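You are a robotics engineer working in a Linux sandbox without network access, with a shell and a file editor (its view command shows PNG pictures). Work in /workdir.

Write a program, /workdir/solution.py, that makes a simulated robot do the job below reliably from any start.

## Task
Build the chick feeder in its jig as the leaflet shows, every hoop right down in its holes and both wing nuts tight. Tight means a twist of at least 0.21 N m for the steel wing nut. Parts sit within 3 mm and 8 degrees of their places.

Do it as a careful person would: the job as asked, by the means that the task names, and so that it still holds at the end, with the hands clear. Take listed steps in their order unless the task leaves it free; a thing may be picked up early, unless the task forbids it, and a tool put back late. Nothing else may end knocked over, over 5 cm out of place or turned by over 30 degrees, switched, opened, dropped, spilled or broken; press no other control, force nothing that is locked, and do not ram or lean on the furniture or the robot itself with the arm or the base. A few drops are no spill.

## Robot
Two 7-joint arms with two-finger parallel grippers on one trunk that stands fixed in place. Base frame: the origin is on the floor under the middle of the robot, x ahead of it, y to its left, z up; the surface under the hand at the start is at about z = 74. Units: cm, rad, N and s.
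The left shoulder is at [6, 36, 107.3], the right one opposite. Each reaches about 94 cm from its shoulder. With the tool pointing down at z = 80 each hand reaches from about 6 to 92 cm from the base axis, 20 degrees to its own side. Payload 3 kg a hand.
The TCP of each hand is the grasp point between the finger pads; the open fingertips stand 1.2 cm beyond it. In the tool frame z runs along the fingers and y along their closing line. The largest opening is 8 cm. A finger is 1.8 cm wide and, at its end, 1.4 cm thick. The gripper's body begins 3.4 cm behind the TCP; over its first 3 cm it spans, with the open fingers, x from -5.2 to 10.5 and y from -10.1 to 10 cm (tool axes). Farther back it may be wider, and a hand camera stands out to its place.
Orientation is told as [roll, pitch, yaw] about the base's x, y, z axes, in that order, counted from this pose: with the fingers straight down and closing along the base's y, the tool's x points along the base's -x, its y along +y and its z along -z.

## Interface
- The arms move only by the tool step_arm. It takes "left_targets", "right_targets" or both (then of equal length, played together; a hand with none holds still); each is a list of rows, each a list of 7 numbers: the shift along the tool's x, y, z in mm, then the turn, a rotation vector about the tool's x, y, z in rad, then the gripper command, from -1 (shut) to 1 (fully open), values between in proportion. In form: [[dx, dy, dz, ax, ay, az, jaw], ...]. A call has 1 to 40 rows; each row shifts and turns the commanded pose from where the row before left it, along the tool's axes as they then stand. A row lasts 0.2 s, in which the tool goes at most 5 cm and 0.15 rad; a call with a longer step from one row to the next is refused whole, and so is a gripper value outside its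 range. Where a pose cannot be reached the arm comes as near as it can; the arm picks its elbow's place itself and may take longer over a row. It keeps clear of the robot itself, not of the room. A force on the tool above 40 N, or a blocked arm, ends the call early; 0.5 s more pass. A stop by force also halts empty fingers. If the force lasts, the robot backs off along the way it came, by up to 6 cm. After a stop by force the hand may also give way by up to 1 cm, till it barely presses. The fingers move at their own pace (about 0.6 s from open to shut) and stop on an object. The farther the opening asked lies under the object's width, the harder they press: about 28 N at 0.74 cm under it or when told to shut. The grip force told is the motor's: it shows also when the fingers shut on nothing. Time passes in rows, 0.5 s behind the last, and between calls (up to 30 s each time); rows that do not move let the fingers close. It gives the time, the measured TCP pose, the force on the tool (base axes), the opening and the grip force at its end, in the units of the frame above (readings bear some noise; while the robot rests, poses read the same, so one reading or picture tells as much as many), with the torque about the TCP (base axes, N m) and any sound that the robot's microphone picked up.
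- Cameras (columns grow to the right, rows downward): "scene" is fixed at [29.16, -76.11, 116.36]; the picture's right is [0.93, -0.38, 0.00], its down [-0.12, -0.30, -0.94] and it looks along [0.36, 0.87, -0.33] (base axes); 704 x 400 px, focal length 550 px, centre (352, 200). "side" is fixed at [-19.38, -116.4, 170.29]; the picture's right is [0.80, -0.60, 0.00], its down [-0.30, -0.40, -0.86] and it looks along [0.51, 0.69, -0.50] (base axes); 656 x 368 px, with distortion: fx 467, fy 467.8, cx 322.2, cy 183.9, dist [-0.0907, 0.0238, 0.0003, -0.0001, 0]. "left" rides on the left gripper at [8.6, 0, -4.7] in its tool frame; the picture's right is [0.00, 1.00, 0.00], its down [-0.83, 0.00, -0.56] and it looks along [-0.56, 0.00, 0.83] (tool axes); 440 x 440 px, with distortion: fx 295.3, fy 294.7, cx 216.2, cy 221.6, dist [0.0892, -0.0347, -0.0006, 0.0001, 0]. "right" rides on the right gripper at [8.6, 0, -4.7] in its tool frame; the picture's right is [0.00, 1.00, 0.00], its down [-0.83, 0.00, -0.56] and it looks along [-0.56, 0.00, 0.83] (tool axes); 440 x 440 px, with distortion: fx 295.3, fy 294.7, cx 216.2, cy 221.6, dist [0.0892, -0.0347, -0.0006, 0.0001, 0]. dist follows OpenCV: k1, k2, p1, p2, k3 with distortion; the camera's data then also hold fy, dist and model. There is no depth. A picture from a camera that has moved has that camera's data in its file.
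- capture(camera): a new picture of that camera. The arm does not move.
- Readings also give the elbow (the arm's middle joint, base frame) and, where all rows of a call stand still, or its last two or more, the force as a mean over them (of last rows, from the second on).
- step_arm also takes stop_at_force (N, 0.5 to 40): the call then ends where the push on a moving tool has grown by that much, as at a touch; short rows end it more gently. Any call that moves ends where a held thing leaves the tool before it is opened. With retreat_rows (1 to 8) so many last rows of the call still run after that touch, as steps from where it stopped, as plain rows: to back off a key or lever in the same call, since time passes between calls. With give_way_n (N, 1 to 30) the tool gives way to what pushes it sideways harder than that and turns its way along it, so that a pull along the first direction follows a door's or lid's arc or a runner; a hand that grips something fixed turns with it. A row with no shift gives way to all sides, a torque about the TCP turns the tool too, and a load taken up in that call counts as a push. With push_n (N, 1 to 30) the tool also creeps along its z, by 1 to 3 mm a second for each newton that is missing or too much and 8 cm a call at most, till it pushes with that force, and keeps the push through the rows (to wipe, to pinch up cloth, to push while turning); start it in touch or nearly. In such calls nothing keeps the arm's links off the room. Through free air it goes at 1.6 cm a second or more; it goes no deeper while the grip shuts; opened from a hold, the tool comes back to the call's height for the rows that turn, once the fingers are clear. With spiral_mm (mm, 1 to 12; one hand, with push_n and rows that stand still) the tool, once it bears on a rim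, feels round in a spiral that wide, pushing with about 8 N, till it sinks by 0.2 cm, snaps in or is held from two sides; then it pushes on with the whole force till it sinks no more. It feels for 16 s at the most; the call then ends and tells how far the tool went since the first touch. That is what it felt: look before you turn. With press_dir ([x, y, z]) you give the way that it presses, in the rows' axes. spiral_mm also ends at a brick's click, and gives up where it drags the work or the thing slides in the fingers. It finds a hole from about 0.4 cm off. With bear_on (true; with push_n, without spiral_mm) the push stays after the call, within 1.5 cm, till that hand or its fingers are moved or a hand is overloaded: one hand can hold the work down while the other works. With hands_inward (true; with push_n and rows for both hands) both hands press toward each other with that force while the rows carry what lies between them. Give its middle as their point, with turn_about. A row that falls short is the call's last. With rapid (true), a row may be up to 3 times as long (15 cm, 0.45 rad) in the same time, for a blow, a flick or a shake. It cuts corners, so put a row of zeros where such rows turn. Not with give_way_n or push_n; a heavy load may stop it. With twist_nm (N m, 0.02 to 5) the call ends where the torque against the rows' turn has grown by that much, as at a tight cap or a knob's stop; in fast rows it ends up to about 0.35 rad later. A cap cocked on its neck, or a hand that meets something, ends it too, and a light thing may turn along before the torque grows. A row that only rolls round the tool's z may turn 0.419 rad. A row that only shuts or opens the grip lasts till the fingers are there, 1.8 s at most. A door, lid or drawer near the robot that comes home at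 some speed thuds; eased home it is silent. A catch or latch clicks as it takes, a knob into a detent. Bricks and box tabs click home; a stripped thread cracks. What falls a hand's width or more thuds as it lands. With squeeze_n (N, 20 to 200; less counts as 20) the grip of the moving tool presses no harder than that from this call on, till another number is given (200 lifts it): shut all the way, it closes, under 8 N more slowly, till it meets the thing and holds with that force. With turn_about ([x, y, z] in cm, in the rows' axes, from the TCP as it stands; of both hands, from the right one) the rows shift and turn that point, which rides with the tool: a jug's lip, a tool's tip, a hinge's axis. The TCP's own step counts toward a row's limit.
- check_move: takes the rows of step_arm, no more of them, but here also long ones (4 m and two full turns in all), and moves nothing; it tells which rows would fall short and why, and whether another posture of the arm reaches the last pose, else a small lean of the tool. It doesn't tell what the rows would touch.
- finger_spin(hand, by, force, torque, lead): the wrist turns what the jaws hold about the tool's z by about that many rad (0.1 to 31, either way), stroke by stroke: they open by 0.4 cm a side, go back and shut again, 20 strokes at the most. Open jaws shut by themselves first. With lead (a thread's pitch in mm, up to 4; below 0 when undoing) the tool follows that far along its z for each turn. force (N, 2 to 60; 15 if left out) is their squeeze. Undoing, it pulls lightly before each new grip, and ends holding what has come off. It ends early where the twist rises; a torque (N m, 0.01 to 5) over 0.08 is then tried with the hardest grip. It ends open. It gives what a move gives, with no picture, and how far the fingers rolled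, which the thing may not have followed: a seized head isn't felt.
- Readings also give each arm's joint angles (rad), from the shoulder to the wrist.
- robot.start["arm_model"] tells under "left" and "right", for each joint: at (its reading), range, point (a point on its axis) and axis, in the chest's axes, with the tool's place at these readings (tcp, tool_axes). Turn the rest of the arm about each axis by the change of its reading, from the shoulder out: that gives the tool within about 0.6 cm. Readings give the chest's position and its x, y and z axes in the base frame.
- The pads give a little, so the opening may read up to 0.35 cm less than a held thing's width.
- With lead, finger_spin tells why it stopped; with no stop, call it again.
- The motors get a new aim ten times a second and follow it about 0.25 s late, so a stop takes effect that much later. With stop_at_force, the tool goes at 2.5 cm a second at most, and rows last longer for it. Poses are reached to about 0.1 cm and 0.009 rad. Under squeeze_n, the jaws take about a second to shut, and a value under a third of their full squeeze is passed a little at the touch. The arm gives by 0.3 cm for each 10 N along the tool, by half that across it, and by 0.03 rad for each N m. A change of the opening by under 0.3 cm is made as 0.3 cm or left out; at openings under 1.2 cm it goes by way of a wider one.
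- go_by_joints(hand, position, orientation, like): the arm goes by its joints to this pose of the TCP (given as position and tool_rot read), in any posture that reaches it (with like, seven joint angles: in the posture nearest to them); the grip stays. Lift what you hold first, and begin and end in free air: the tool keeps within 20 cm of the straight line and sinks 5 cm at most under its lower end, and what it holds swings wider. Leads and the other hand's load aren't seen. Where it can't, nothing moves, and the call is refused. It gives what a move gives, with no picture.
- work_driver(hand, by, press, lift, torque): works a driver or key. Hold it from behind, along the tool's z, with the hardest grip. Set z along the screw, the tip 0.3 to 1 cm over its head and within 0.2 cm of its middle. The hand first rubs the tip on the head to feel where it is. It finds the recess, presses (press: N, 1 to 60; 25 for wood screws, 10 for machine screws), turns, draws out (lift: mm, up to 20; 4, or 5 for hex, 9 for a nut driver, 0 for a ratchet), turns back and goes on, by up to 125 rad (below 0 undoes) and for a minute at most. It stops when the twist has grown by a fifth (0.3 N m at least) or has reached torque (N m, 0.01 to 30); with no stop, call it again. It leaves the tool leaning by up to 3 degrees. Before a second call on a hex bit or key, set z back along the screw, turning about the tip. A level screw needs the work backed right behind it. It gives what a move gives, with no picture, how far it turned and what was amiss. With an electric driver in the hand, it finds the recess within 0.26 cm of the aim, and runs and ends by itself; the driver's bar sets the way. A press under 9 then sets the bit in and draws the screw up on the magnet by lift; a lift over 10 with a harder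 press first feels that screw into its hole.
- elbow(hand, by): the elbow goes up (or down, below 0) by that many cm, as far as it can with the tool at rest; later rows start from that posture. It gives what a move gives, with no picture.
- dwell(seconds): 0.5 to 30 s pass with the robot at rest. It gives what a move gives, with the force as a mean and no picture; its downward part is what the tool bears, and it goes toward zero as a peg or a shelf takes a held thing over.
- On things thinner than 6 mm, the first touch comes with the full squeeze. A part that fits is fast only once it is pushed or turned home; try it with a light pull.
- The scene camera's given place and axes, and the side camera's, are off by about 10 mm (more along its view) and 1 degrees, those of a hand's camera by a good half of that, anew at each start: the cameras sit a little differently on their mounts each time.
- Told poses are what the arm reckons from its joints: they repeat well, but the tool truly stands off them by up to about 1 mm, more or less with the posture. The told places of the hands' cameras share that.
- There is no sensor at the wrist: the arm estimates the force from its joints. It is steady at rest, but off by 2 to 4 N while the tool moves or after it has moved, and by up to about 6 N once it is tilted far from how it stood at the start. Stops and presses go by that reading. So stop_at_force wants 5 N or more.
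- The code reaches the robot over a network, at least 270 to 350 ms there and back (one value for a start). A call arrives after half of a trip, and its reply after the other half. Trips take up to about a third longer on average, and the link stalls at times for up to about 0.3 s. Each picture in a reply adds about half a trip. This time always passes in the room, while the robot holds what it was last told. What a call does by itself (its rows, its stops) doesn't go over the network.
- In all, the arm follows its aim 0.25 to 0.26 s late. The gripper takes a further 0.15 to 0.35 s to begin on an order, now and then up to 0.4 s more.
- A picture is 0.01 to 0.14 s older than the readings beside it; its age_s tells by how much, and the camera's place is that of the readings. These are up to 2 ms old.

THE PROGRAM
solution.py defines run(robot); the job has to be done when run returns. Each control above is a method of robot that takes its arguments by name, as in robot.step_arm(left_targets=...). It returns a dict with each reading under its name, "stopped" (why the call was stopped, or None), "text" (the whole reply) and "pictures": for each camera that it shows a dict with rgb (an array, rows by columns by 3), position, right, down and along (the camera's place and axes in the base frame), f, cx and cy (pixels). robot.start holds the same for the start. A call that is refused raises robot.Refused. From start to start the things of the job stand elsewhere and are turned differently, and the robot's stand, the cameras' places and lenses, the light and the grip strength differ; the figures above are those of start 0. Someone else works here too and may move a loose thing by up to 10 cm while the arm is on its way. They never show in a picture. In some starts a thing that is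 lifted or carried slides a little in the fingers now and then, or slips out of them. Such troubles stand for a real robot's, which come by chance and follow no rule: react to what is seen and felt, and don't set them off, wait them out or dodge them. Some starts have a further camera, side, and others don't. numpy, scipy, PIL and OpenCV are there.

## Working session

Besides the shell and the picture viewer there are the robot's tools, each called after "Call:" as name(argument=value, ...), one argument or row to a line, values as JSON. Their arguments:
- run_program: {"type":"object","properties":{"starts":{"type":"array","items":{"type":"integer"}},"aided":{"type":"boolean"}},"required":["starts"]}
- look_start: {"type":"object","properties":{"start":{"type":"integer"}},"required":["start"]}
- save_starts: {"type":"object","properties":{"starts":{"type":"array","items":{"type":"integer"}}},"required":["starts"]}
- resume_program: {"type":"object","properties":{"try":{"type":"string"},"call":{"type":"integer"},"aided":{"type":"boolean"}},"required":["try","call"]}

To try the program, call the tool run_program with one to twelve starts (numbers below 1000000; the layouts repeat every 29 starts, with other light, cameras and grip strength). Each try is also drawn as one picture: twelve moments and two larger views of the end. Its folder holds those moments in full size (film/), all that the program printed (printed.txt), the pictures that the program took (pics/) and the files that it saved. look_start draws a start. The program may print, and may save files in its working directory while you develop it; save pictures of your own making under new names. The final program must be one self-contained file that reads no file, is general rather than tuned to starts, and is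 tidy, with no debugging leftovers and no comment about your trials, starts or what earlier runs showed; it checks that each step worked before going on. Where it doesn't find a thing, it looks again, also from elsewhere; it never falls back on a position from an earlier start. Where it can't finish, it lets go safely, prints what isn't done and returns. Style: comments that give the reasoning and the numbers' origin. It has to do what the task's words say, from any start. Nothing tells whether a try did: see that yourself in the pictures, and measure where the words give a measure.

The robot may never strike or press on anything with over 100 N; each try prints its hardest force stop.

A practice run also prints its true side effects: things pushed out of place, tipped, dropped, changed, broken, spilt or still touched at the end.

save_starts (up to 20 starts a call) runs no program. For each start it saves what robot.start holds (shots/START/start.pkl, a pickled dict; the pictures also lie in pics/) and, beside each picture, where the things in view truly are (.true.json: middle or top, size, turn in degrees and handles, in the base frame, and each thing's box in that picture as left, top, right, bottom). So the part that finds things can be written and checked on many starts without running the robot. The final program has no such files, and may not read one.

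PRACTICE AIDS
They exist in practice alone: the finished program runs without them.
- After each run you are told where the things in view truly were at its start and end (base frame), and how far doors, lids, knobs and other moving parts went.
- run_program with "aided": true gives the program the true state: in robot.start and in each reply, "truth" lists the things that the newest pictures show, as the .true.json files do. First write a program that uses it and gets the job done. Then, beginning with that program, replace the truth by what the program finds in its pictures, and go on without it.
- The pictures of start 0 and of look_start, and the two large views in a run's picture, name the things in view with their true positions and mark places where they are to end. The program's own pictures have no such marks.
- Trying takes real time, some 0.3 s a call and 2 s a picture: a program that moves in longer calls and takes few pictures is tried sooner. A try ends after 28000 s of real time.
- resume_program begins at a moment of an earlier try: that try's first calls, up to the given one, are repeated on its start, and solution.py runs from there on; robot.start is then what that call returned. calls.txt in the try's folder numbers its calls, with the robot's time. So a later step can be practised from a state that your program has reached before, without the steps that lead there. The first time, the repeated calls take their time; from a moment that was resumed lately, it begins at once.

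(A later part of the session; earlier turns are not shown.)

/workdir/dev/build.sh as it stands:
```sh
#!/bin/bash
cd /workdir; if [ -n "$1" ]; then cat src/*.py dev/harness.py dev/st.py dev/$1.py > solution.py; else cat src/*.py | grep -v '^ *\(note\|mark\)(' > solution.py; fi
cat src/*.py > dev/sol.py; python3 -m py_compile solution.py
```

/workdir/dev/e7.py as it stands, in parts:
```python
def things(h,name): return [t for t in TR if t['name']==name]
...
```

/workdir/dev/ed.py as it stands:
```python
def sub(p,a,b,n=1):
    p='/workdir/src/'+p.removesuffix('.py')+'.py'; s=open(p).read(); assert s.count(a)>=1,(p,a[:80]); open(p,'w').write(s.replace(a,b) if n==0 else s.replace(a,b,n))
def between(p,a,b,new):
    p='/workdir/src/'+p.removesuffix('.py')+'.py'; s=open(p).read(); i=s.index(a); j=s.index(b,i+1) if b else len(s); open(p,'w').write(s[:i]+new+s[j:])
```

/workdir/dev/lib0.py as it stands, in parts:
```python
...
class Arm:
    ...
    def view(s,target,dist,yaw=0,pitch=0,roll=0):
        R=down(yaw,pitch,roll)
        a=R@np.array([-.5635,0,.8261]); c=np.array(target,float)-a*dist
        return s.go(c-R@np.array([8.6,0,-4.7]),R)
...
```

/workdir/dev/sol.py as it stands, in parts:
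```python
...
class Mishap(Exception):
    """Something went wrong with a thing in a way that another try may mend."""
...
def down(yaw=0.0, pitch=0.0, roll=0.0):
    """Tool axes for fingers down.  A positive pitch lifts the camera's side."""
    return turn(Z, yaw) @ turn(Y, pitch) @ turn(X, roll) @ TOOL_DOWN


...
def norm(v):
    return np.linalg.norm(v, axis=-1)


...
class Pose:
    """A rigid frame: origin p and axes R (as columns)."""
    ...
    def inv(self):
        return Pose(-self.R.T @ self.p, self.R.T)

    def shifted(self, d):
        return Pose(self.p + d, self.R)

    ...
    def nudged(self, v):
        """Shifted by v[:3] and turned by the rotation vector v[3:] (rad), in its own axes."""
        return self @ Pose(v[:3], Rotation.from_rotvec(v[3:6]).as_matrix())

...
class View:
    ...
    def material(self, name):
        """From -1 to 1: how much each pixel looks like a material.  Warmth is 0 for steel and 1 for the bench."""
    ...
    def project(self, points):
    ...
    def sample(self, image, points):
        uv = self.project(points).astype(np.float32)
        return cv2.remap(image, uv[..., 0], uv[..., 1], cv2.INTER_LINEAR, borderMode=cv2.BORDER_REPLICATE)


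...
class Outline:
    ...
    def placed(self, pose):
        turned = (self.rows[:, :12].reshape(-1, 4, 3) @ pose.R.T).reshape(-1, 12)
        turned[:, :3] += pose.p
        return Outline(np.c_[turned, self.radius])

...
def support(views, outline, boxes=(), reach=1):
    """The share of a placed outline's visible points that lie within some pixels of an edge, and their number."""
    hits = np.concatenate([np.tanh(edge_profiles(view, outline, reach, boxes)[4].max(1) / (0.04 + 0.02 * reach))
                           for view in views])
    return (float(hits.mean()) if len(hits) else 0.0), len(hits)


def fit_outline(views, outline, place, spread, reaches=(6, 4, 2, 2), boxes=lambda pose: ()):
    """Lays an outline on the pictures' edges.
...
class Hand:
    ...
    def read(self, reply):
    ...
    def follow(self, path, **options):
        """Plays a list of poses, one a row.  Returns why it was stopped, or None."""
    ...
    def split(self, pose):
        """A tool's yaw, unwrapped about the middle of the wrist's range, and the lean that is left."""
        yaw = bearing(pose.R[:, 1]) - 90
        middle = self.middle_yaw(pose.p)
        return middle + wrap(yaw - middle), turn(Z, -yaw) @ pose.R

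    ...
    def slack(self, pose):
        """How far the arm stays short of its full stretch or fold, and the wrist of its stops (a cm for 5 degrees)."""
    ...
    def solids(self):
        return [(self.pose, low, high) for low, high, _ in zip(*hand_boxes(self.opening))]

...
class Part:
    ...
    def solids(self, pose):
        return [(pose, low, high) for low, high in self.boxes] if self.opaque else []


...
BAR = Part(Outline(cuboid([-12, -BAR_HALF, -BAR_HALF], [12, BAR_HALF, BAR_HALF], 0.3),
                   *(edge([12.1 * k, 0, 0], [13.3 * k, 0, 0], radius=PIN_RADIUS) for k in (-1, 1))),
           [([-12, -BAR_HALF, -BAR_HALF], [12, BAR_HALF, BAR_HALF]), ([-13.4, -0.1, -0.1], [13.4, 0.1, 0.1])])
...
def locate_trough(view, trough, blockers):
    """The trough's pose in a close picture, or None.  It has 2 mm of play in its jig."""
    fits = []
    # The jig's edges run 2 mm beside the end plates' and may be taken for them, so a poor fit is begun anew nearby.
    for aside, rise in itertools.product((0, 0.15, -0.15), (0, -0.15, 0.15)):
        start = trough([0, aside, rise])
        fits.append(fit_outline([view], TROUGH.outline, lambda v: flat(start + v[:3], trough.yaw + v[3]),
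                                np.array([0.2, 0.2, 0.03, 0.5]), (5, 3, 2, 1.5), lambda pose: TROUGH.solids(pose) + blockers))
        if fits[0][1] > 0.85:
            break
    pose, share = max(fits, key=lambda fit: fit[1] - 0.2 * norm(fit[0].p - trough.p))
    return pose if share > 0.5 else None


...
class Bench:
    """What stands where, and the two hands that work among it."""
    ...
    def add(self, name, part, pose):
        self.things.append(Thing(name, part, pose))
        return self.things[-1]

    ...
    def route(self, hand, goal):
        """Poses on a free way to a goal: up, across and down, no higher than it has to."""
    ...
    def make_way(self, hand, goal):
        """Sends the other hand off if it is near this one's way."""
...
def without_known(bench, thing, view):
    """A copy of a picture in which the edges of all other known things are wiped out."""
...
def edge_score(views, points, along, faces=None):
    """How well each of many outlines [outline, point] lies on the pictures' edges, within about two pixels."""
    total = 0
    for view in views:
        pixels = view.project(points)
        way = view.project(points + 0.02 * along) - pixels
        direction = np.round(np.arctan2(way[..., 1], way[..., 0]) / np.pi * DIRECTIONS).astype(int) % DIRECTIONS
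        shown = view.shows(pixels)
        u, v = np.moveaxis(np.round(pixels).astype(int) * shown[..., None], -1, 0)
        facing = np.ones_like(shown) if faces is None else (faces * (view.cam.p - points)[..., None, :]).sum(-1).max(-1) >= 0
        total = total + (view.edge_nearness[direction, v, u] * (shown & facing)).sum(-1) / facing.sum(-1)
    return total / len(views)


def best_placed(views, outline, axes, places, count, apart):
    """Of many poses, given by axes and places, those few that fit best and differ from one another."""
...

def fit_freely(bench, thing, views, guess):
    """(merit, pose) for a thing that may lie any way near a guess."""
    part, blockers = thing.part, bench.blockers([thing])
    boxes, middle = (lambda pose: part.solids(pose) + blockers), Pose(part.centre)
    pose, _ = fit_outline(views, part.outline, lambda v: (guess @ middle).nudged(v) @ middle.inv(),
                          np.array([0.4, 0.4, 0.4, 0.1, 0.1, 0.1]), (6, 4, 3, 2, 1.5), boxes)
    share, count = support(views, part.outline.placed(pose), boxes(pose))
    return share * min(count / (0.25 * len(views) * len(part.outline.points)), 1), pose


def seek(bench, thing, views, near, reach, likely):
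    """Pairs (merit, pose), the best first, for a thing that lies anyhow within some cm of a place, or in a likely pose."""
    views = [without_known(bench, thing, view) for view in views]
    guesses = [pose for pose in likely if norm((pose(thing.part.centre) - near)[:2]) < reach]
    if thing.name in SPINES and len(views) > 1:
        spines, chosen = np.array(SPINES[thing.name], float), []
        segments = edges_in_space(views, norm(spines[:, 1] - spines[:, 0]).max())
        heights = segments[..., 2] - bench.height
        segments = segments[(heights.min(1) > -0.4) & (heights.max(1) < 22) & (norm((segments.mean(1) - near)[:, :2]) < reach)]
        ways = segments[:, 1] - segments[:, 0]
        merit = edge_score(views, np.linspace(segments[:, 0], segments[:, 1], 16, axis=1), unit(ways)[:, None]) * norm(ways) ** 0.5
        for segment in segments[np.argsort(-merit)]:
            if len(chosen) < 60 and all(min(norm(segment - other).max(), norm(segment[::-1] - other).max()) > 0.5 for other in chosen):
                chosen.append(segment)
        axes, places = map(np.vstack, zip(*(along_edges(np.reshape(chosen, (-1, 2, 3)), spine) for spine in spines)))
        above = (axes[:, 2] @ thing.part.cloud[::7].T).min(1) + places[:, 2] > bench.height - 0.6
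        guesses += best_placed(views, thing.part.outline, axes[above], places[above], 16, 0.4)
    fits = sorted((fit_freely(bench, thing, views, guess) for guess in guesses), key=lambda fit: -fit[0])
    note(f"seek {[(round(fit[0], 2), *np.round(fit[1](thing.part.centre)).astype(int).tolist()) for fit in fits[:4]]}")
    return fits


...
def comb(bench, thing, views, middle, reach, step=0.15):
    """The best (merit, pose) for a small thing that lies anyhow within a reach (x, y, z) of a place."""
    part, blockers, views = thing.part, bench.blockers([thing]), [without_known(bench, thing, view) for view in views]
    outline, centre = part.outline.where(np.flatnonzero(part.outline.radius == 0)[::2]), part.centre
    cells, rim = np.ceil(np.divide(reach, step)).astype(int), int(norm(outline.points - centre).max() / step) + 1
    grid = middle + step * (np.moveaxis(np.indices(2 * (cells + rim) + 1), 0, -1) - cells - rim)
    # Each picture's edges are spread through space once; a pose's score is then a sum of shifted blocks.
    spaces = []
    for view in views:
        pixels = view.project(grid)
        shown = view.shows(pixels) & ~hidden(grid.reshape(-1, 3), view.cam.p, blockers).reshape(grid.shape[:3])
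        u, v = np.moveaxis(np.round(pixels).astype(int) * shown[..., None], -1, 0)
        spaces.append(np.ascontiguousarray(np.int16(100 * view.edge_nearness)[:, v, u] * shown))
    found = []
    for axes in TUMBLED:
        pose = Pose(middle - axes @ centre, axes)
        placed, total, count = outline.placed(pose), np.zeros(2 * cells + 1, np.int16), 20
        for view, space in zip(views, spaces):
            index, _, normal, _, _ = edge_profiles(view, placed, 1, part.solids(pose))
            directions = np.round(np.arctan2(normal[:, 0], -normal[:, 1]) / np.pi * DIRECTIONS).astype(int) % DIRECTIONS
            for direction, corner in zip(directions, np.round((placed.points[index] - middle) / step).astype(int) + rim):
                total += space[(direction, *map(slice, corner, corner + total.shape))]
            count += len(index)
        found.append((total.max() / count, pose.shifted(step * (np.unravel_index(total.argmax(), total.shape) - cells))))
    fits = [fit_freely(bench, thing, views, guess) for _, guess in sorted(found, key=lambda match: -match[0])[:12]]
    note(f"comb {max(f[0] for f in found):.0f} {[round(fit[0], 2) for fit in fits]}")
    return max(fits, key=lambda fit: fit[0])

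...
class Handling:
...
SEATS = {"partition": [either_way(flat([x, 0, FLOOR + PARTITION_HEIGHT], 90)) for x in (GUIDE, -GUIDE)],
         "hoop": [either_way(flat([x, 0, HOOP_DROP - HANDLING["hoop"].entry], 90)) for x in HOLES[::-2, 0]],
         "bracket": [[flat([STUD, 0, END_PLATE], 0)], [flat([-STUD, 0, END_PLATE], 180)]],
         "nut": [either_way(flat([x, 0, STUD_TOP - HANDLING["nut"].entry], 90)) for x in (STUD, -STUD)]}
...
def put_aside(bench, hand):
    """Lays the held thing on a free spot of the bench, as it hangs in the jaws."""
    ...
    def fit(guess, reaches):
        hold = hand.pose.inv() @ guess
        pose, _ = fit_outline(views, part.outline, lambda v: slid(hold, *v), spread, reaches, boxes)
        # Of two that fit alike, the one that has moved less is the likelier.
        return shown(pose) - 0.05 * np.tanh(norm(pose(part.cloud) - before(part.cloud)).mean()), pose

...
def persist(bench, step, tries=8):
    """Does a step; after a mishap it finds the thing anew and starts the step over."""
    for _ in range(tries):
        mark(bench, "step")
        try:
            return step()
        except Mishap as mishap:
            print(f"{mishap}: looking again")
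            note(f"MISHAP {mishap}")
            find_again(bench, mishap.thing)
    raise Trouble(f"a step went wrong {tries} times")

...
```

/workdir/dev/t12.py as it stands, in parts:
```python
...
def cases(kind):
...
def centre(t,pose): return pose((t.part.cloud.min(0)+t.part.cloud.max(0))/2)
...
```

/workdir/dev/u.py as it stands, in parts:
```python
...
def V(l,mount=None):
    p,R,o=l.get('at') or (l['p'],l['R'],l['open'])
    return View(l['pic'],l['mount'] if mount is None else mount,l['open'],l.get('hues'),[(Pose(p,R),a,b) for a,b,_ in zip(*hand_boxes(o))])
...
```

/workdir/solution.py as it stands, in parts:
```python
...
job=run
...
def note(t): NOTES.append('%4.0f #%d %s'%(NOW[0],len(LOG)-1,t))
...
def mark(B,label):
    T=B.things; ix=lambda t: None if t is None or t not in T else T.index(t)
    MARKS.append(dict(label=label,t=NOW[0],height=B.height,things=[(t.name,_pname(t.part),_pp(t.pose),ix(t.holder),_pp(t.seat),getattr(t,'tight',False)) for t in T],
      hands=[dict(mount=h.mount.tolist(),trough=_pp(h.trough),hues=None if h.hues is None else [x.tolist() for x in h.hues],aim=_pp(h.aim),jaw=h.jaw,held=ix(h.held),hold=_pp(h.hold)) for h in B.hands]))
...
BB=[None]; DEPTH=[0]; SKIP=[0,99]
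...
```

View /workdir/dev/a.png

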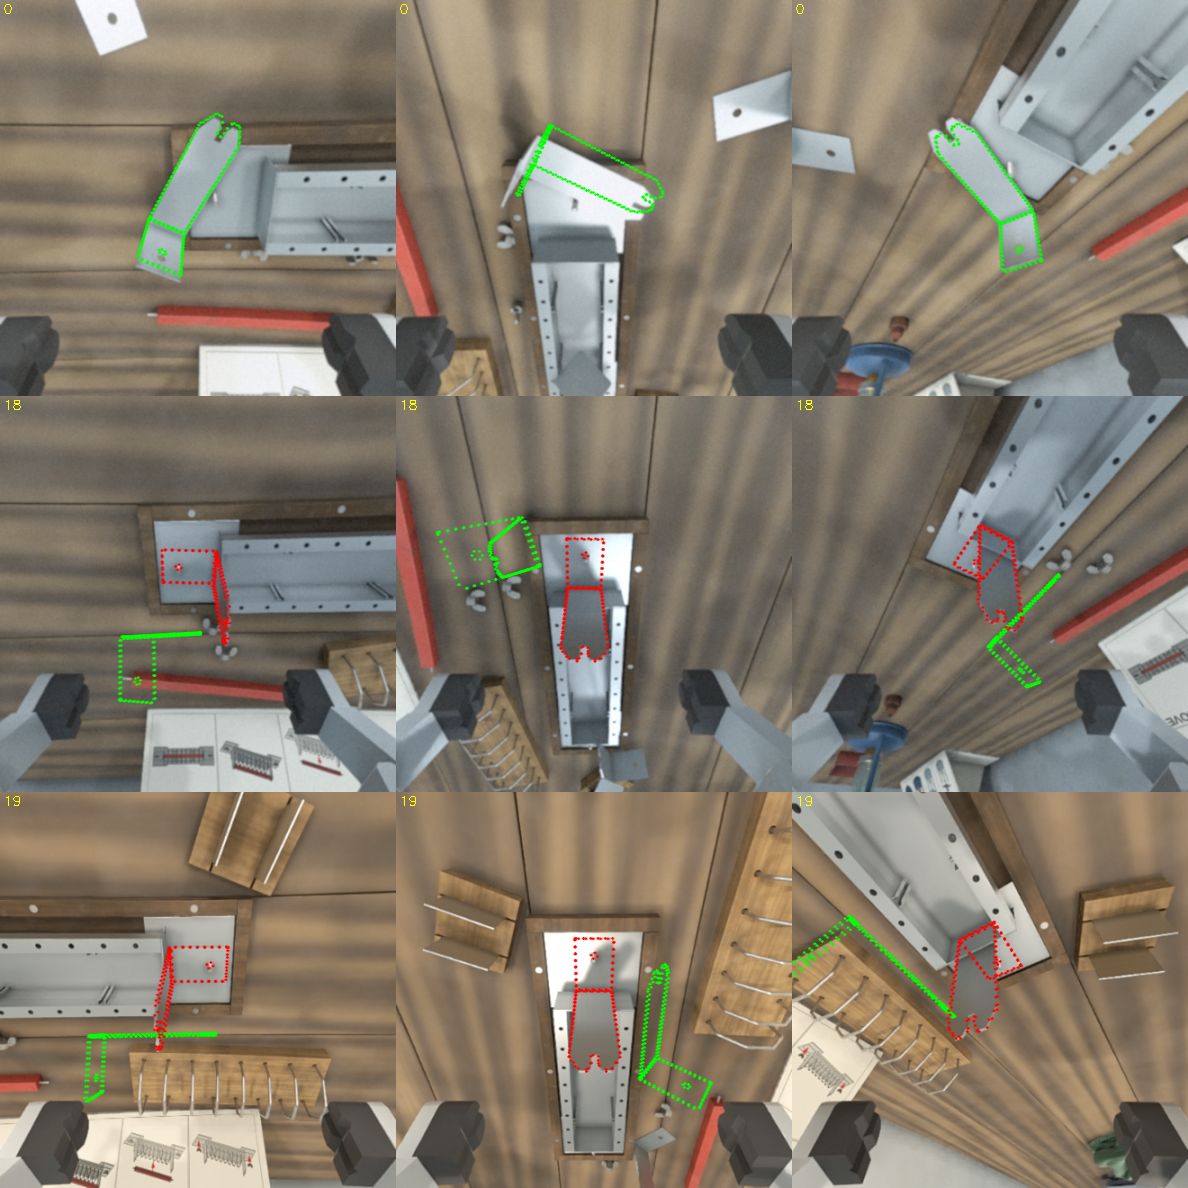

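```bash
cd /workdir/dev; python3 - <<'E'
from ed import *
between('57_lost','def fit_freely(','def seek(','''def fit_freely(bench, thing, views, wiped, guess):
    """(merit, pose) for a thing that may lie any way near a guess, in some pictures and their wiped copies."""
    part, blockers = thing.part, bench.blockers([thing])
    boxes, middle = (lambda pose: part.solids(pose) + blockers), Pose(part.centre)
    pose, _ = fit_outline(wiped, part.outline, lambda v: (guess @ middle).nudged(v) @ middle.inv(),
                          np.array([0.4, 0.4, 0.4, 0.1, 0.1, 0.1]), (6, 4, 3, 2, 1.5), boxes)
    # Edges that a known thing could explain count half; and the colour tells it from the seams between the planks.
    share, count = support(views + wiped, part.outline.placed(pose), boxes(pose))
    colour = np.mean([view.sample(view.material("red" if part is BAR else "steel"), pose(part.cloud)[None]) for view in views])
    return share * min(count / (0.5 * len(views) * len(part.outline.points)), 1) + 0.15 * min(float(colour), 0), pose


''')
sub('57_lost','''    views = [without_known(bench, thing, view) for view in views]
    guesses''','''    wiped = [without_known(bench, thing, view) for view in views]
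    guesses''')
sub('57_lost','edge_score(views, np.linspace','edge_score(wiped, np.linspace')
sub('57_lost','best_placed(views, thing.part.outline','best_placed(wiped, thing.part.outline')
sub('57_lost','''    fits = sorted((fit_freely(bench, thing, views, guess) for guess in guesses), key=lambda fit: -fit[0])
''','''    fits = []
    for _ in range(3):                   # the best one may have caught on the wrong edges, so it is shaken twice
        fits = sorted(fits + [fit_freely(bench, thing, views, wiped, guess) for guess in guesses], key=lambda fit: -fit[0])
        guesses = [pose.shifted(k * way) for _, pose in fits[:1] for way in pose.R.T for k in (-0.8, 0.8)]
''')
sub('57_lost','''    part, blockers, views = thing.part, bench.blockers([thing]), [without_known''','''    part, blockers, wiped = thing.part, bench.blockers([thing]), [without_known''')
sub('57_lost','''    for view in views:
        pixels = view.project(grid)''','''    for view in wiped:
        pixels = view.project(grid)''')
sub('57_lost','fit_freely(bench, thing, views, guess) for _, guess','fit_freely(bench, thing, views, wiped, guess) for _, guess')
E
cd ..; dev/build.sh e20; cd dev; cat > t17.py <<'E'
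from t12 import *
kind=sys.argv[1]; part=int(sys.argv[2]); N=[]; sol.note=lambda t:N.append(t)
for k,(s,B,t,q,drop,close,sv) in enumerate(cases(kind)):
    if k%2!=part: continue
    B.things=[u for u in B.things if not u.name.startswith('lost')]
    t0=time.time(); fits=seek(B,t,[V(l) for l in close],np.array(q['centre']),8,[B.trough.pose@x[0] for x in SEATS[kind]])
    if not fits: print(k,'none'); continue
    m,p=fits[0]; other=[f[0] for f in fits if norm(centre(t,f[1])-q['centre'])>1.5]
    print(k,q['tilt'],'m%.2f e%.1f f%.2f'%(m,norm(centre(t,p)-q['centre']),max(other,default=0)),flush=True)
E
for K in bracket partition; do (python3 t17.py $K 0 > /tmp/a0 2>&1 & python3 t17.py $K 1 > /tmp/a1 2>&1; wait); sort -n /tmp/a0 /tmp/a1 | cut -c1-130 | paste - - - -; done
```

```text
0 90 m0.57 e1.4 f0.50	1 0 m0.83 e0.1 f0.53	2 109 m0.76 e0.1 f0.58	3 0 m0.70 e0.1 f0.57
4 0 m0.91 e0.1 f0.68	5 55 m0.86 e0.1 f0.50	6 0 m0.89 e0.1 f0.71	7 90 m0.90 e0.1 f0.62
8 74 m0.89 e0.1 f0.58	9 57 m0.71 e0.1 f0.63	10 90 m0.88 e0.0 f0.69	11 77 m0.89 e0.1 f0.57
12 90 m0.86 e0.1 f0.52	13 90 m0.82 e0.1 f0.67	14 0 m0.86 e0.1 f0.55	15 90 m0.85 e0.1 f0.63
16 90 m0.75 e0.2 f0.65	17 67 m0.73 e0.2 f0.53	18 0 m0.52 e0.2 f0.45	19 0 m0.55 e0.2 f0.44
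20 90 m0.80 e0.2 f0.62	21 90 m0.88 e0.1 f0.66	22 99 m0.82 e0.1 f0.49	
0 48 m0.77 e0.2 f0.65	1 0 m0.81 e0.3 f0.68	2 90 m0.92 e0.3 f0.85	3 115 m0.89 e0.3 f0.45
4 14 m0.75 e0.1 f0.53	5 117 m0.96 e0.1 f0.64	6 90 m0.66 e0.6 f0.60	7 90 m0.81 e0.4 f0.68
8 48 m0.75 e0.2 f0.61	9 45 m0.75 e0.1 f0.66	10 1 m0.68 e0.2 f0.61	11 48 m0.77 e0.1 f0.62
12 41 m0.73 e0.1 f0.61	13 2 m0.74 e6.0 f0.74	14 0 m0.78 e0.1 f0.68	15 90 m0.79 e0.1 f0.77
16 57 m0.74 e0.1 f0.68	17 0 m0.71 e0.3 f0.61		
```

```bash
cd /workdir/dev; cat > e23.py <<'E'
# the real job with drops thrown in; a failed step is skipped
import sys
PLAN={('nut','set_down'):2,('partition','insert'):1,('bracket','insert'):2,('nut','insert'):2,('bar','insert'):1}
RNG=[None]; DEPTH=[0]; BB=[None]; OUT=[]
_travel=Bench.travel
def dev_travel(B,h,goal,polite=True,within=0.0):
    t=h.held; who=sys._getframe(1).f_code.co_name
    if t is None or PLAN.get((t.name,who),0)<1 or sys._getframe(2).f_code.co_name not in('stand_up','build_in','screw_on'): return _travel(B,h,goal,polite,within)
    PLAN[t.name,who]-=1; rng=RNG[0]=RNG[0] or np.random.default_rng(int(abs(B.left.mount[0]*1e7)))
    if who=='set_down':
        goal=Pose(B.trough.pose([h.sign*rng.uniform(0,19),rng.uniform(-3,3),rng.uniform(4,9)]),h.aim.R)
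        if h.slack(goal)<1: goal=Pose(goal.p,down())
    B.make_way(h,goal); path=B.route(h,goal); path+=path[-1:]*4
    k=len(path)-3 if who=='set_down' or (t.name=='nut' and rng.random()<.7) else int(rng.integers(len(path)//3,len(path)-3))
    if k>36: h.follow(path[:k-10]); path=path[k-10:]; k=10
    rows=h.rows(path[:k+4],h.aim)
    for r in rows[k:]: r[6]=(h.opening+1.0)/4-1
    h.read(h.robot.step_arm(**{h.side+'_targets':rows})); h.aim=h.pose; h.jaw=h.opening; h.held=None; t.pose=h.pose@h.hold
    note('DROP %s %s'%(t.name,np.round(B.trough.pose.inv()(t.middle),1))); OUT.append(t.name[:3])
    raise Mishap(t,'was let fall')
Bench.travel=dev_travel
_persist=persist
def dev_persist(B,step):
    BB[0]=B; DEPTH[0]+=1
    try: return _persist(B,step)
    except Trouble as e:
        note('FAILED %s'%e); OUT.append('FAILED(%s @%d)'%(e,NOW[0]))
        for h in B.hands:
            if h.held: put_aside(B,h)
        if sum('FAILED' in o for o in OUT)>3: raise
    finally: DEPTH[0]-=1
_find_again=find_again
def dev_find_again(B,t):
    mark(B,'mishap:%d'%(B.things.index(t) if t in B.things else -1)); return _find_again(B,t)
def main(robot):
    global persist,find_again,print
    persist=dev_persist; find_again=dev_find_again; p=print; print=lambda *a:note('P '+' '.join(map(str,a)))
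    try: job(robot)
    finally: p(' '.join(OUT))
E
python3 - <<'E'
from ed import *
sub('75_recover','''    for _ in range(tries):
        mark(bench, "step")''','''    for _ in range(tries):
        mark(bench, "step")''')
E
cd ..; dev/build.sh e23; python3 -m pyflakes solution.py 2>/dev/null | head; python3 - <<'E'
import ast,builtins,sys
src=open('/workdir/dev/sol.py').read(); t=ast.parse(src)
defined=set(dir(builtins))
for n in ast.walk(t):
    if isinstance(n,(ast.FunctionDef,ast.ClassDef)): defined.add(n.name)
    elif isinstance(n,ast.Name) and isinstance(n.ctx,ast.Store): defined.add(n.id)
    elif isinstance(n,ast.arg): defined.add(n.arg)
    elif isinstance(n,ast.alias): defined.add((n.asname or n.name).split('.')[0])
    elif isinstance(n,ast.ExceptHandler) and n.name: defined.add(n.name)
print({n.id for n in ast.walk(t) if isinstance(n,ast.Name) and n.id not in defined})
E
```

```text
{'truths', 'mark', 'note'}
```

Call:
run_program(
  starts=[1,3,4,8,9,13],
  aided=true,
)

```text
start 1: the program crashed; ended at 5100 s after 2793 calls; force stops 0; side effects: none; picture: runs/040_start1/film.png
truly, at the start (base frame, cm): trough partition middle [51.3, 15.6, 77.2], turned -100.0 degrees; trough partition middle [50.6, 11.7, 77.2], turned -100.0 degrees; wire hoop middle [75.8, 7.0, 77.5], turned -89.0 degrees; wire hoop middle [75.8, 3.7, 77.5], turned -89.0 degrees; wire hoop middle [75.9, 0.5, 77.5], turned -89.0 degrees; wire hoop middle [76.0, -2.7, 77.5], turned -89.0 degrees; wire hoop middle [76.1, -5.9, 77.5], turned -89.0 degrees; wire hoop middle [76.2, -9.0, 77.5], turned -89.0 degrees; wire hoop middle [76.2, -12.3, 77.5], turned -89.0 degrees; wire hoop middle [76.3, -15.4, 77.5], turned -89.0 degrees; fork bracket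 middle [51.3, -38.7, 80.2], turned -86.0 degrees; fork bracket middle [62.4, -48.1, 80.2], turned -7.0 degrees; red spinner bar middle [84.1, -35.3, 74.8], turned 14.0 degrees; steel wing nut middle [67.3, -11.5, 74.7], turned 170.0 degrees; steel wing nut middle [71.4, -22.2, 74.7], turned 14.0 degrees; partition block middle [50.9, 13.7, 75.0], turned -100.0 degrees
truly, at the end (base frame, cm): trough partition middle [63.0, 4.5, 76.0], turned -150.0 degrees; trough partition middle [58.9, -6.5, 78.1], turned -90.0 degrees; wire hoop middle [58.9, -2.0, 80.9], turned -90.0 degrees; wire hoop middle [58.9, -4.8, 80.9], turned -90.0 degrees; wire hoop middle [58.9, -7.6, 80.9], turned -90.0 degrees; wire hoop middle [58.9, -10.4, 80.9], turned -90.0 degrees; wire hoop middle [58.9, -13.2, 80.9], turned -90.0 degrees; wire hoop middle [58.9, -16.0, 80.9], turned -90.0 degrees; wire hoop middle [58.9, -18.8, 80.9], turned -90.0 degrees; wire hoop middle [58.9, -21.6, 80.9], turned -90.0 degrees; fork bracket middle [59.0, -27.5, 81.7], turned -90.0 degrees; fork bracket middle [52.4, 30.1, 80.2], turned 91.0 degrees; red spinner bar middle [84.1, -35.3, 74.8], turned 14.0 degrees; steel wing nut middle [49.8, -4.1, 75.0], turned 171.0 degrees; steel wing nut middle [58.9, 4.6, 76.7], turned 180.0 degrees; partition block middle [50.9, 13.6, 75.0], turned -100.0 degrees
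nut nut par FAILED(a step went wrong 8 times @1047) bra bra FAILED(a step went wrong 8 times @4540) nut nut
Traceback (most recent call last):
  File "solution.py", line 2429, in run
    try: main(robot)
         ~~~~^^^^^^^
  File "solution.py", line 2507, in main
    try: job(robot)
         ~~~^^^^^^^
  File "solution.py", line 2403, in run
    persist(bench, lambda: step(bench, *arguments))
    ~~~~~~~^^^^^^^^^^^^^^^^^^^^^^^^^^^^^^^^^^^^^^^^
  File "solution.py", line 2494, in dev_persist
    try: return _persist(B,step)
                ~~~~~~~~^^^^^^^^
  File "solution.py", line 2286, in persist
    return step()
  File "solution.py", line 2403, in <lambda>
    persist(bench, lambda: step(bench, *arguments))
                           ~~~~^^^^^^^^^^^^^^^^^^^
  File "solution.py", line 2122, in screw_on
    make_sure(bench, hand, bracket, lambda: [spanner.look()])
    ~~~~~~~~~^^^^^^^^^^^^^^^^^^^^^^^^^^^^^^^^^^^^^^^^^^^^^^^^
  File "solution.py", line 1850, in make_sure
    pose, share = as_built(bench, hand, thing, look())
                  ~~~~~~~~^^^^^^^^^^^^^^^^^^^^^^^^^^^^
  File "solution.py", line 1812, in as_built
    seat, part, blockers = hand.trough @ thing.seat, thing.part, bench.blockers([thing])
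                           ~~~~~~~~~~~~^~~~~~~~~~~~
  File "solution.py", line 97, in __matmul__
    return Pose(self(other.p), self.R @ other.R)
                     ^^^^^^^
AttributeError: 'NoneType' object has no attribute 'p'

start 3: the program ran to its end; ended at 2732 s after 1288 calls; force stops 0; side effects: none; picture: runs/040_start3/film.png
truly, at the start (base frame, cm): trough partition middle [64.1, 24.0, 77.2], turned -113.0 degrees; trough partition middle [62.5, 20.3, 77.2], turned -113.0 degrees; wire hoop middle [80.1, 24.4, 77.5], turned -100.0 degrees; wire hoop middle [79.5, 21.1, 77.5], turned -100.0 degrees; wire hoop middle [79.0, 18.0, 77.5], turned -100.0 degrees; wire hoop middle [78.4, 14.8, 77.5], turned -100.0 degrees; wire hoop middle [77.8, 11.7, 77.5], turned -100.0 degrees; wire hoop middle [77.3, 8.6, 77.5], turned -100.0 degrees; wire hoop middle [76.7, 5.4, 77.5], turned -100.0 degrees; wire hoop middle [76.1, 2.3, 77.5], turned -100.0 degrees; fork bracket middle [74.8, -9.2, 80.2], turned -75.0 degrees; fork bracket middle [46.8, -8.6, 80.2], turned -168.0 degrees; red spinner bar middle [64.8, -33.0, 74.8], turned -4.0 degrees; steel wing nut middle [71.9, -19.2, 74.7], turned 57.0 degrees; steel wing nut middle [81.8, -26.7, 74.7], turned -88.0 degrees; feeder trough middle [64.0, -7.0, 77.3], turned -90.0 degrees
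truly, at the end (base frame, cm): trough partition middle [64.0, -12.6, 78.1], turned -89.0 degrees; trough partition middle [64.0, -1.5, 78.1], turned -90.0 degrees; wire hoop middle [63.9, 2.9, 80.9], turned -90.0 degrees; wire hoop middle [63.9, 0.1, 80.9], turned -90.0 degrees; wire hoop middle [64.0, -2.7, 80.9], turned -90.0 degrees; wire hoop middle [63.9, -5.5, 80.9], turned -90.0 degrees; wire hoop middle [63.9, -8.3, 80.9], turned -90.0 degrees; wire hoop middle [64.0, -11.1, 80.9], turned -90.0 degrees; wire hoop middle [64.0, -13.9, 80.9], turned -90.0 degrees; wire hoop middle [64.0, -16.7, 80.9], turned 90.0 degrees; fork bracket middle [64.0, -22.3, 81.7], turned -90.0 degrees; fork bracket middle [63.9, 8.3, 81.7], turned 90.0 degrees; red spinner bar middle [63.9, -7.0, 86.5], turned 90.0 degrees; steel wing nut middle [63.9, 9.6, 77.3], turned -175.0 degrees; steel wing nut middle [63.1, -22.6, 76.7], turned -80.0 degrees; partition block middle [63.3, 22.1, 75.0], turned -112.0 degrees
nut nut par bra bra nut FAILED(the nut is not to be found @1868) nut FAILED(the nut is not to be found @2430) bar

start 4: the program ran to its end; ended at 2111 s after 1081 calls; force stops 0; side effects: none; picture: runs/040_start4/film.png
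truly, at the start (base frame, cm): trough partition middle [47.6, 34.4, 77.2], turned -69.0 degrees; trough partition middle [49.0, 30.7, 77.2], turned -69.0 degrees; wire hoop middle [72.4, 32.6, 77.5], turned -93.0 degrees; wire hoop middle [72.3, 29.3, 77.5], turned -93.0 degrees; wire hoop middle [72.1, 26.1, 77.5], turned -93.0 degrees; wire hoop middle [71.9, 23.0, 77.5], turned -93.0 degrees; wire hoop middle [71.8, 19.8, 77.5], turned -93.0 degrees; wire hoop middle [71.6, 16.7, 77.5], turned -93.0 degrees; wire hoop middle [71.5, 13.4, 77.5], turned -93.0 degrees; wire hoop middle [71.3, 10.3, 77.5], turned -93.0 degrees; fork bracket middle [72.8, -12.4, 80.2], turned 64.0 degrees; fork bracket middle [50.5, -33.0, 80.2], turned 159.0 degrees; red spinner bar middle [78.6, -15.5, 74.8], turned -89.0 degrees; steel wing nut middle [71.0, 2.3, 74.7], turned 131.0 degrees; steel wing nut middle [70.5, -21.7, 74.7], turned 61.0 degrees; partition block middle [48.3, 32.6, 75.0], turned -69.0 degrees
truly, at the end (base frame, cm): trough partition middle [62.2, 8.7, 80.9], turned -89.0 degrees; trough partition middle [39.9, 4.4, 74.1], turned -89.0 degrees; wire hoop middle [58.9, 11.2, 78.2], turned -84.0 degrees; wire hoop middle [59.0, 11.7, 78.2], turned -84.0 degrees; wire hoop middle [58.6, 10.3, 78.6], turned -99.0 degrees; wire hoop middle [59.2, 10.0, 78.6], turned -83.0 degrees; wire hoop middle [58.8, 10.1, 78.9], turned -97.0 degrees; wire hoop middle [59.2, 9.8, 79.2], turned -92.0 degrees; wire hoop middle [58.8, 5.9, 78.2], turned -95.0 degrees; wire hoop middle [71.3, 10.3, 77.5], turned -93.0 degrees; fork bracket middle [72.8, -12.4, 80.2], turned 64.0 degrees; fork bracket middle [50.5, -33.0, 80.2], turned 159.0 degrees; red spinner bar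 middle [78.6, -15.5, 74.8], turned -89.0 degrees; steel wing nut middle [64.2, 10.2, 77.5], turned 65.0 degrees; steel wing nut middle [40.0, -19.9, 75.0], turned 17.0 degrees; partition block middle [48.3, 32.6, 75.0], turned -68.0 degrees
nut nut par FAILED(a step went wrong 8 times @1039) FAILED(a step went wrong 8 times @1260) FAILED(the hoop is not to be found @1524) FAILED(the hoop is not to be found @2105)

start 8: the program ran to its end; ended at 3955 s after 1728 calls; force stops 1, the hardest at 40 N; side effects: feeder post0 was dropped, not set down; feeder reel was dropped, not set down; picture: runs/040_start8/film.png
truly, at the start (base frame, cm): trough partition middle [53.3, 16.1, 77.2], turned -128.0 degrees; trough partition middle [50.8, 12.9, 77.2], turned -128.0 degrees; wire hoop middle [78.7, 29.3, 77.5], turned -91.0 degrees; wire hoop middle [78.6, 26.0, 77.5], turned -91.0 degrees; wire hoop middle [78.6, 22.8, 77.5], turned -91.0 degrees; wire hoop middle [78.5, 19.6, 77.5], turned -91.0 degrees; wire hoop middle [78.5, 16.4, 77.5], turned -91.0 degrees; wire hoop middle [78.4, 13.3, 77.5], turned -91.0 degrees; wire hoop middle [78.3, 10.0, 77.5], turned -91.0 degrees; wire hoop middle [78.3, 6.9, 77.5], turned -91.0 degrees; fork bracket middle [76.8, -16.3, 80.2], turned 107.0 degrees; fork bracket middle [50.8, -11.7, 80.2], turned -136.0 degrees; red spinner bar middle [80.1, -36.7, 74.8], turned -174.0 degrees; steel wing nut middle [72.8, 0.0, 74.7], turned -117.0 degrees; steel wing nut middle [78.1, -27.4, 74.7], turned 47.0 degrees; partition block middle [52.1, 14.5, 75.0], turned -128.0 degrees
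truly, at the end (base frame, cm): trough partition middle [64.0, 3.5, 78.1], turned -90.0 degrees; trough partition middle [48.0, 7.5, 74.1], turned 47.0 degrees; wire hoop middle [64.0, 7.9, 80.9], turned -90.0 degrees; wire hoop middle [63.9, 4.8, 80.9], turned -90.0 degrees; wire hoop middle [64.0, 2.0, 80.9], turned -90.0 degrees; wire hoop middle [63.9, -0.8, 80.9], turned -90.0 degrees; wire hoop middle [64.1, -3.6, 80.9], turned -90.0 degrees; wire hoop middle [64.1, -6.1, 80.9], turned -90.0 degrees; wire hoop middle [64.1, -8.9, 80.9], turned -90.0 degrees; wire hoop middle [64.0, -11.7, 80.9], turned -90.0 degrees; fork bracket middle [64.2, -17.5, 81.7], turned -90.0 degrees; fork bracket middle [64.1, 13.3, 81.7], turned 90.0 degrees; red spinner bar middle [64.1, -2.0, 86.5], turned -90.0 degrees; steel wing nut middle [60.6, -17.7, 76.2], turned 50.0 degrees; steel wing nut middle [64.0, 14.6, 77.3], turned -177.0 degrees; partition block middle [51.9, 14.4, 75.0], turned -127.0 degrees
nut nut par FAILED(a step went wrong 8 times @954) bra bra nut FAILED(the nut is not to be found @2830) FAILED(a step went wrong 8 times @3583) bar

start 9: the program crashed; ended at 322 s after 135 calls; force stops 0; side effects: none; picture: runs/040_start9/film.png
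truly, at the start (base frame, cm): trough partition middle [57.1, 26.2, 77.2], turned -83.0 degrees; trough partition middle [57.5, 22.2, 77.2], turned -83.0 degrees; wire hoop middle [76.6, 20.3, 77.5], turned -101.0 degrees; wire hoop middle [76.0, 17.0, 77.5], turned -101.0 degrees; wire hoop middle [75.4, 13.9, 77.5], turned -101.0 degrees; wire hoop middle [74.8, 10.7, 77.5], turned -101.0 degrees; wire hoop middle [74.2, 7.6, 77.5], turned -101.0 degrees; wire hoop middle [73.6, 4.5, 77.5], turned -101.0 degrees; wire hoop middle [73.0, 1.3, 77.5], turned -101.0 degrees; wire hoop middle [72.5, -1.8, 77.5], turned -101.0 degrees; fork bracket middle [53.2, -39.6, 80.2], turned -31.0 degrees; fork bracket middle [71.7, -36.8, 80.2], turned -152.0 degrees; red spinner bar middle [44.7, -1.4, 74.8], turned 74.0 degrees; steel wing nut middle [72.0, -15.8, 74.7], turned 60.0 degrees; steel wing nut middle [72.5, -26.9, 74.7], turned -145.0 degrees; partition block middle [57.3, 24.2, 75.0], turned -83.0 degrees
truly, at the end (base frame, cm): trough partition middle [57.1, 26.2, 77.2], turned -83.0 degrees; trough partition middle [57.5, 22.2, 77.2], turned -83.0 degrees; wire hoop middle [76.6, 20.3, 77.5], turned -101.0 degrees; wire hoop middle [76.0, 17.0, 77.5], turned -101.0 degrees; wire hoop middle [75.4, 13.9, 77.5], turned -101.0 degrees; wire hoop middle [74.8, 10.7, 77.5], turned -101.0 degrees; wire hoop middle [74.2, 7.6, 77.5], turned -101.0 degrees; wire hoop middle [73.6, 4.5, 77.5], turned -101.0 degrees; wire hoop middle [73.0, 1.3, 77.5], turned -101.0 degrees; wire hoop middle [72.5, -1.8, 77.5], turned -101.0 degrees; fork bracket middle [53.2, -39.6, 80.2], turned -31.0 degrees; fork bracket middle [71.7, -36.8, 80.2], turned -152.0 degrees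; red spinner bar middle [44.7, -1.4, 74.8], turned 74.0 degrees; steel wing nut middle [56.1, -14.8, 80.1], turned 58.0 degrees; steel wing nut middle [72.5, -26.9, 74.7], turned -145.0 degrees; feeder leaflet middle [92.9, -1.6, 87.3], turned -91.0 degrees
^^^^^^^
  File "solution.py", line 2494, in dev_persist
    try: return _persist(B,step)
                ~~~~~~~~^^^^^^^^
  File "solution.py", line 2286, in persist
    return step()
  File "solution.py", line 2403, in <lambda>
    persist(bench, lambda: step(bench, *arguments))
                           ~~~~^^^^^^^^^^^^^^^^^^^
  File "solution.py", line 1986, in stand_nuts_up
    persist(bench, lambda: stand_next_up(hand))
    ~~~~~~~^^^^^^^^^^^^^^^^^^^^^^^^^^^^^^^^^^^^
  File "solution.py", line 2494, in dev_persist
    try: return _persist(B,step)
                ~~~~~~~~^^^^^^^^
  File "solution.py", line 2286, in persist
    return step()
  File "solution.py", line 1986, in <lambda>
    persist(bench, lambda: stand_next_up(hand))
                           ~~~~~~~~~~~~~^^^^^^
  File "solution.py", line 1982, in stand_next_up
    stand_up(bench, nut, hand)
    ~~~~~~~~^^^^^^^^^^^^^^^^^^
  File "solution.py", line 1946, in stand_up
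    rest, choices = study_nut(bench, nut), []
                    ~~~~~~~~~^^^^^^^^^^^^
  File "solution.py", line 1924, in study_nut
    merit, pose = comb(bench, nut, close_looks(bench, hand, nut, middle, 3), middle, (2.5, 2.5, 0.8))
                  ~~~~^^^^^^^^^^^^^^^^^^^^^^^^^^^^^^^^^^^^^^^^^^^^^^^^^^^^^^^^^^^^^^^^^^^^^^^^^^^^^^^
  File "solution.py", line 1345, in comb
    fits = [fit_freely(bench, thing, views, wiped, guess) for _, guess in sorted(found, key=lambda match: -match[0])[:12]]
            ~~~~~~~~~~^^^^^^^^^^^^^^^^^^^^^^^^^^^^^^^^^^^
  File "solution.py", line 1283, in fit_freely
    pose, _ = fit_outline(wiped, part.outline, lambda v: (guess @ middle).nudged(v) @ middle.inv(),
              ~~~~~~~~~~~^^^^^^^^^^^^^^^^^^^^^^^^^^^^^^^^^^^^^^^^^^^^^^^^^^^^^^^^^^^^^^^^^^^^^^^^^^
                          np.array([0.4, 0.4, 0.4, 0.1, 0.1, 0.1]), (6, 4, 3, 2, 1.5), boxes)
                          ^^^^^^^^^^^^^^^^^^^^^^^^^^^^^^^^^^^^^^^^^^^^^^^^^^^^^^^^^^^^^^^^^^^
  File "solution.py", line 384, in fit_outline
    error = errors(v)
  File "solution.py", line 380, in errors
    return np.concatenate([((view.project(points[index]) - pixels) * normal).sum(1) * np.sqrt(weight)
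           ~~~~~~~~~~~~~~^^^^^^^^^^^^^^^^^^^^^^^^^^^^^^^^^^^^^^^^^^^^^^^^^^^^^^^^^^^^^^^^^^^^^^^^^^^^
                           for view, (index, pixels, normal, weight) in zip(views, matches)])
                           ^^^^^^^^^^^^^^^^^^^^^^^^^^^^^^^^^^^^^^^^^^^^^^^^^^^^^^^^^^^^^^^^^^
ValueError: need at least one array to concatenate

start 13: the program ran to its end; ended at 2709 s after 1246 calls; force stops 0; side effects: none; picture: runs/040_start13/film.png
truly, at the start (base frame, cm): trough partition middle [48.2, 19.5, 77.2], turned -111.0 degrees; trough partition middle [46.8, 15.8, 77.2], turned -111.0 degrees; wire hoop middle [77.1, 28.4, 77.5], turned -93.0 degrees; wire hoop middle [76.9, 25.1, 77.5], turned -93.0 degrees; wire hoop middle [76.8, 21.9, 77.5], turned -93.0 degrees; wire hoop middle [76.6, 18.7, 77.5], turned -93.0 degrees; wire hoop middle [76.5, 15.5, 77.5], turned -93.0 degrees; wire hoop middle [76.3, 12.4, 77.5], turned -93.0 degrees; wire hoop middle [76.2, 9.1, 77.5], turned -93.0 degrees; wire hoop middle [76.0, 6.0, 77.5], turned -93.0 degrees; fork bracket middle [69.3, -19.7, 80.2], turned 42.0 degrees; fork bracket middle [46.5, -19.9, 80.2], turned 66.0 degrees; red spinner bar middle [77.2, -21.1, 74.8], turned -91.0 degrees; steel wing nut middle [69.8, -11.5, 74.7], turned -112.0 degrees; steel wing nut middle [61.8, -25.8, 74.7], turned 178.0 degrees; feeder trough middle [59.0, -2.0, 77.3], turned -90.0 degrees
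truly, at the end (base frame, cm): trough partition middle [59.2, 3.7, 78.1], turned -90.0 degrees; trough partition middle [40.0, -2.1, 74.1], turned -88.0 degrees; wire hoop middle [77.1, 28.4, 77.5], turned -93.0 degrees; wire hoop middle [76.9, 25.1, 77.5], turned -93.0 degrees; wire hoop middle [76.8, 21.9, 77.5], turned -93.0 degrees; wire hoop middle [76.6, 18.7, 77.5], turned -93.0 degrees; wire hoop middle [76.5, 15.5, 77.5], turned -93.0 degrees; wire hoop middle [76.3, 12.4, 77.5], turned -93.0 degrees; wire hoop middle [76.2, 9.1, 77.5], turned -93.0 degrees; wire hoop middle [76.0, 6.0, 77.5], turned -93.0 degrees; fork bracket middle [69.3, -19.7, 80.2], turned 42.0 degrees; fork bracket middle [46.5, -19.9, 80.2], turned 66.0 degrees; red spinner bar middle [77.2, -21.1, 74.8], turned -91.0 degrees; steel wing nut middle [58.7, -3.4, 76.4], turned -113.0 degrees; steel wing nut middle [61.8, -25.8, 74.7], turned 178.0 degrees; partition block middle [47.5, 17.6, 75.0], turned -111.0 degrees
nut FAILED(a step went wrong 8 times @895) FAILED(a step went wrong 8 times @1703) par FAILED(a step went wrong 8 times @2492) FAILED(a step went wrong 8 times @2705)
```

```bash
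cd /workdir; cat > dev/r.sh <<'E'
#!/bin/bash
# recovery digest: r.sh run start from to
awk -v a=${3:-0} -v b=${4:-99999} '$1>=a && $1<=b' /workdir/runs/$(printf %03d $1)_start$2/notes.txt | grep -v "STOP.*as much as\| trough \(left\|right\)\| stroke \| P \|wings \|tighten\|loaded\|twist \|hold hoop\|plan hoop\|refit hoop\|inspect hoop\|home \|  drawn" | grep -v "${V:-zzz}" | sed 's/np.float64//g; s/array//g; s/  */ /g' | cut -c1-${W:-150}
E
chmod +x dev/r.sh; echo == 13; dev/r.sh 40 13 120 480 | head -32; echo == 9; dev/r.sh 40 9 120 | head -14
```

```text
== 13
 121 #28 refit nut 0.88 114 moved [-0.03 0.02 0.02] 0.8
 129 #29 refit nut 0.82 87 moved [ 0. -0. -0.01] 1.2
 133 #29 ground -0.05 [-0.5 2.4 2. ]
 134 #29 grip 2.86
 140 #29 DROP nut [-1.3 0.1 6.3]
 140 #29 MISHAP the nut was let fall
 161 #36 comb 34 [0.74, 0.74, 0.63, 0.65, 0.66, 0.63, 0.59, 0.74, 0.75, 0.54, 0.54, 0.52]
 187 #39 comb 36 [0.73, 0.62, 0.62, 0.73, 0.55, 0.6, 0.56, 0.73, 0.47, 0.49, 0.46, 0.52]
 187 #39 right [58.6 -3.5 76.2] [-0.31 0.95 0.01] level 1.63 [([58.6, -3.5, 76.4], 90)]
 207 #42 comb 36 [0.72, 0.72, 0.72, 0.61, 0.6, 0.56, 0.51, 0.51, 0.63, 0.59, 0.49, 0.56]
 207 #42 right [58.6 -3.5 76.2] [-0.31 0.95 0.01] level 1.61 [([58.6, -3.5, 76.4], 90)]
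 207 #42 plan nut move right 960 to [41. 0. 75.] -90 pitch 0 yaw -8 -> 15
 240 #44 refit nut 0.40 27 moved [ 0. 0.01 -0. ] 2.0
 240 #44 MISHAP the nut is not where it was
 261 #51 comb 35 [0.75, 0.75, 0.66, 0.67, 0.66, 0.62, 0.75, 0.63, 0.77, 0.54, 0.52, 0.66]
 288 #54 comb 35 [0.72, 0.63, 0.72, 0.65, 0.6, 0.55, 0.56, 0.51, 0.55, 0.73, 0.57, 0.47]
 288 #54 right [58.6 -3.5 76.3] [ 0.31 -0.95 0.04] level 1.61 [([58.6, -3.5, 76.4], 90)]
 308 #57 comb 35 [0.71, 0.62, 0.71, 0.61, 0.54, 0.54, 0.49, 0.57, 0.72, 0.47, 0.48, 0.59]
 308 #57 right [58.6 -3.5 76.2] [ 0.32 -0.95 0.03] level 1.60 [([58.6, -3.5, 76.4], 90)]
 308 #57 plan nut move right 960 to [39. -0. 75.] -90 pitch 0 yaw -8 -> 195
 341 #59 refit nut 0.40 28 moved [ 0.04 0. -0.02] 2.0
 341 #59 MISHAP the nut is not where it was
 362 #66 comb 34 [0.75, 0.75, 0.63, 0.67, 0.68, 0.62, 0.76, 0.63, 0.74, 0.52, 0.52, 0.62]
 389 #69 comb 35 [0.72, 0.72, 0.72, 0.58, 0.6, 0.59, 0.5, 0.73, 0.49, 0.55, 0.57, 0.5]
 389 #69 right [58.6 -3.5 76.2] [ 0.31 -0.95 0.07] level 1.56 [([58.6, -3.5, 76.4], 90)]
 408 #72 comb 37 [0.71, 0.59, 0.53, 0.71, 0.6, 0.56, 0.55, 0.53, 0.72, 0.49, 0.52, 0.5]
 408 #72 right [58.6 -3.5 76.2] [ 0.32 -0.94 0.05] level 1.57 [([58.6, -3.5, 76.4], 90)]
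 408 #72 plan nut move right 960 to [39. -0. 75.] -90 pitch 0 yaw -8 -> 195
 442 #74 refit nut 0.41 27 moved [ 0.01 0.01 -0. ] 2.5
 442 #74 MISHAP the nut is not where it was
 463 #81 comb 33 [0.74, 0.67, 0.73, 0.66, 0.66, 0.53, 0.74, 0.65, 0.56, 0.56, 0.54, 0.73]
== 9
 121 #29 ground -0.15 [ 0.1 -0.8 1.2]
 124 #29 grip 2.99
 129 #29 DROP nut [-7.4 2.8 4.8]
 129 #29 MISHAP the nut was let fall
 153 #36 comb 18 [0.24, 0.23, 0.28, 0.33, 0.24, 0.24, 0.31, 0.23, 0.2, 0.21, 0.23, 0.32]
 179 #39 comb 18 [0.25, 0.27, 0.34, 0.24, 0.28, 0.25, 0.28, 0.26, 0.28, 0.37, 0.22, 0.19]
 207 #42 comb 16 [0.31, 0.21, 0.32, 0.24, 0.17, 0.28, 0.33, 0.34, 0.33, 0.15, 0.29, 0.28]
 235 #45 comb 18 [0.28, 0.29, 0.22, 0.22, 0.36, 0.35, 0.36, 0.38, 0.29, 0.33, 0.37, 0.21]
 263 #48 comb 17 [0.28, 0.36, 0.52, 0.39, 0.51, 0.44, 0.28, 0.38, 0.31, 0.29, 0.36, 0.28]
 319 #59 study [0.28, 0.3, 0.27, 0.29, 0.28, 0.29, 0.28, 0.36, 0.27, 0.26]
 321 #60 comb 31 [0.67, 0.62, 0.52, 0.58, 0.69, 0.67, 0.7, 0.67, 0.63, 0.55, 0.55, 0.56]
 321 #60 right [ 97.2 -22.9 75.2] [0.59 0.4 0.7 ] level -0.01 []
```

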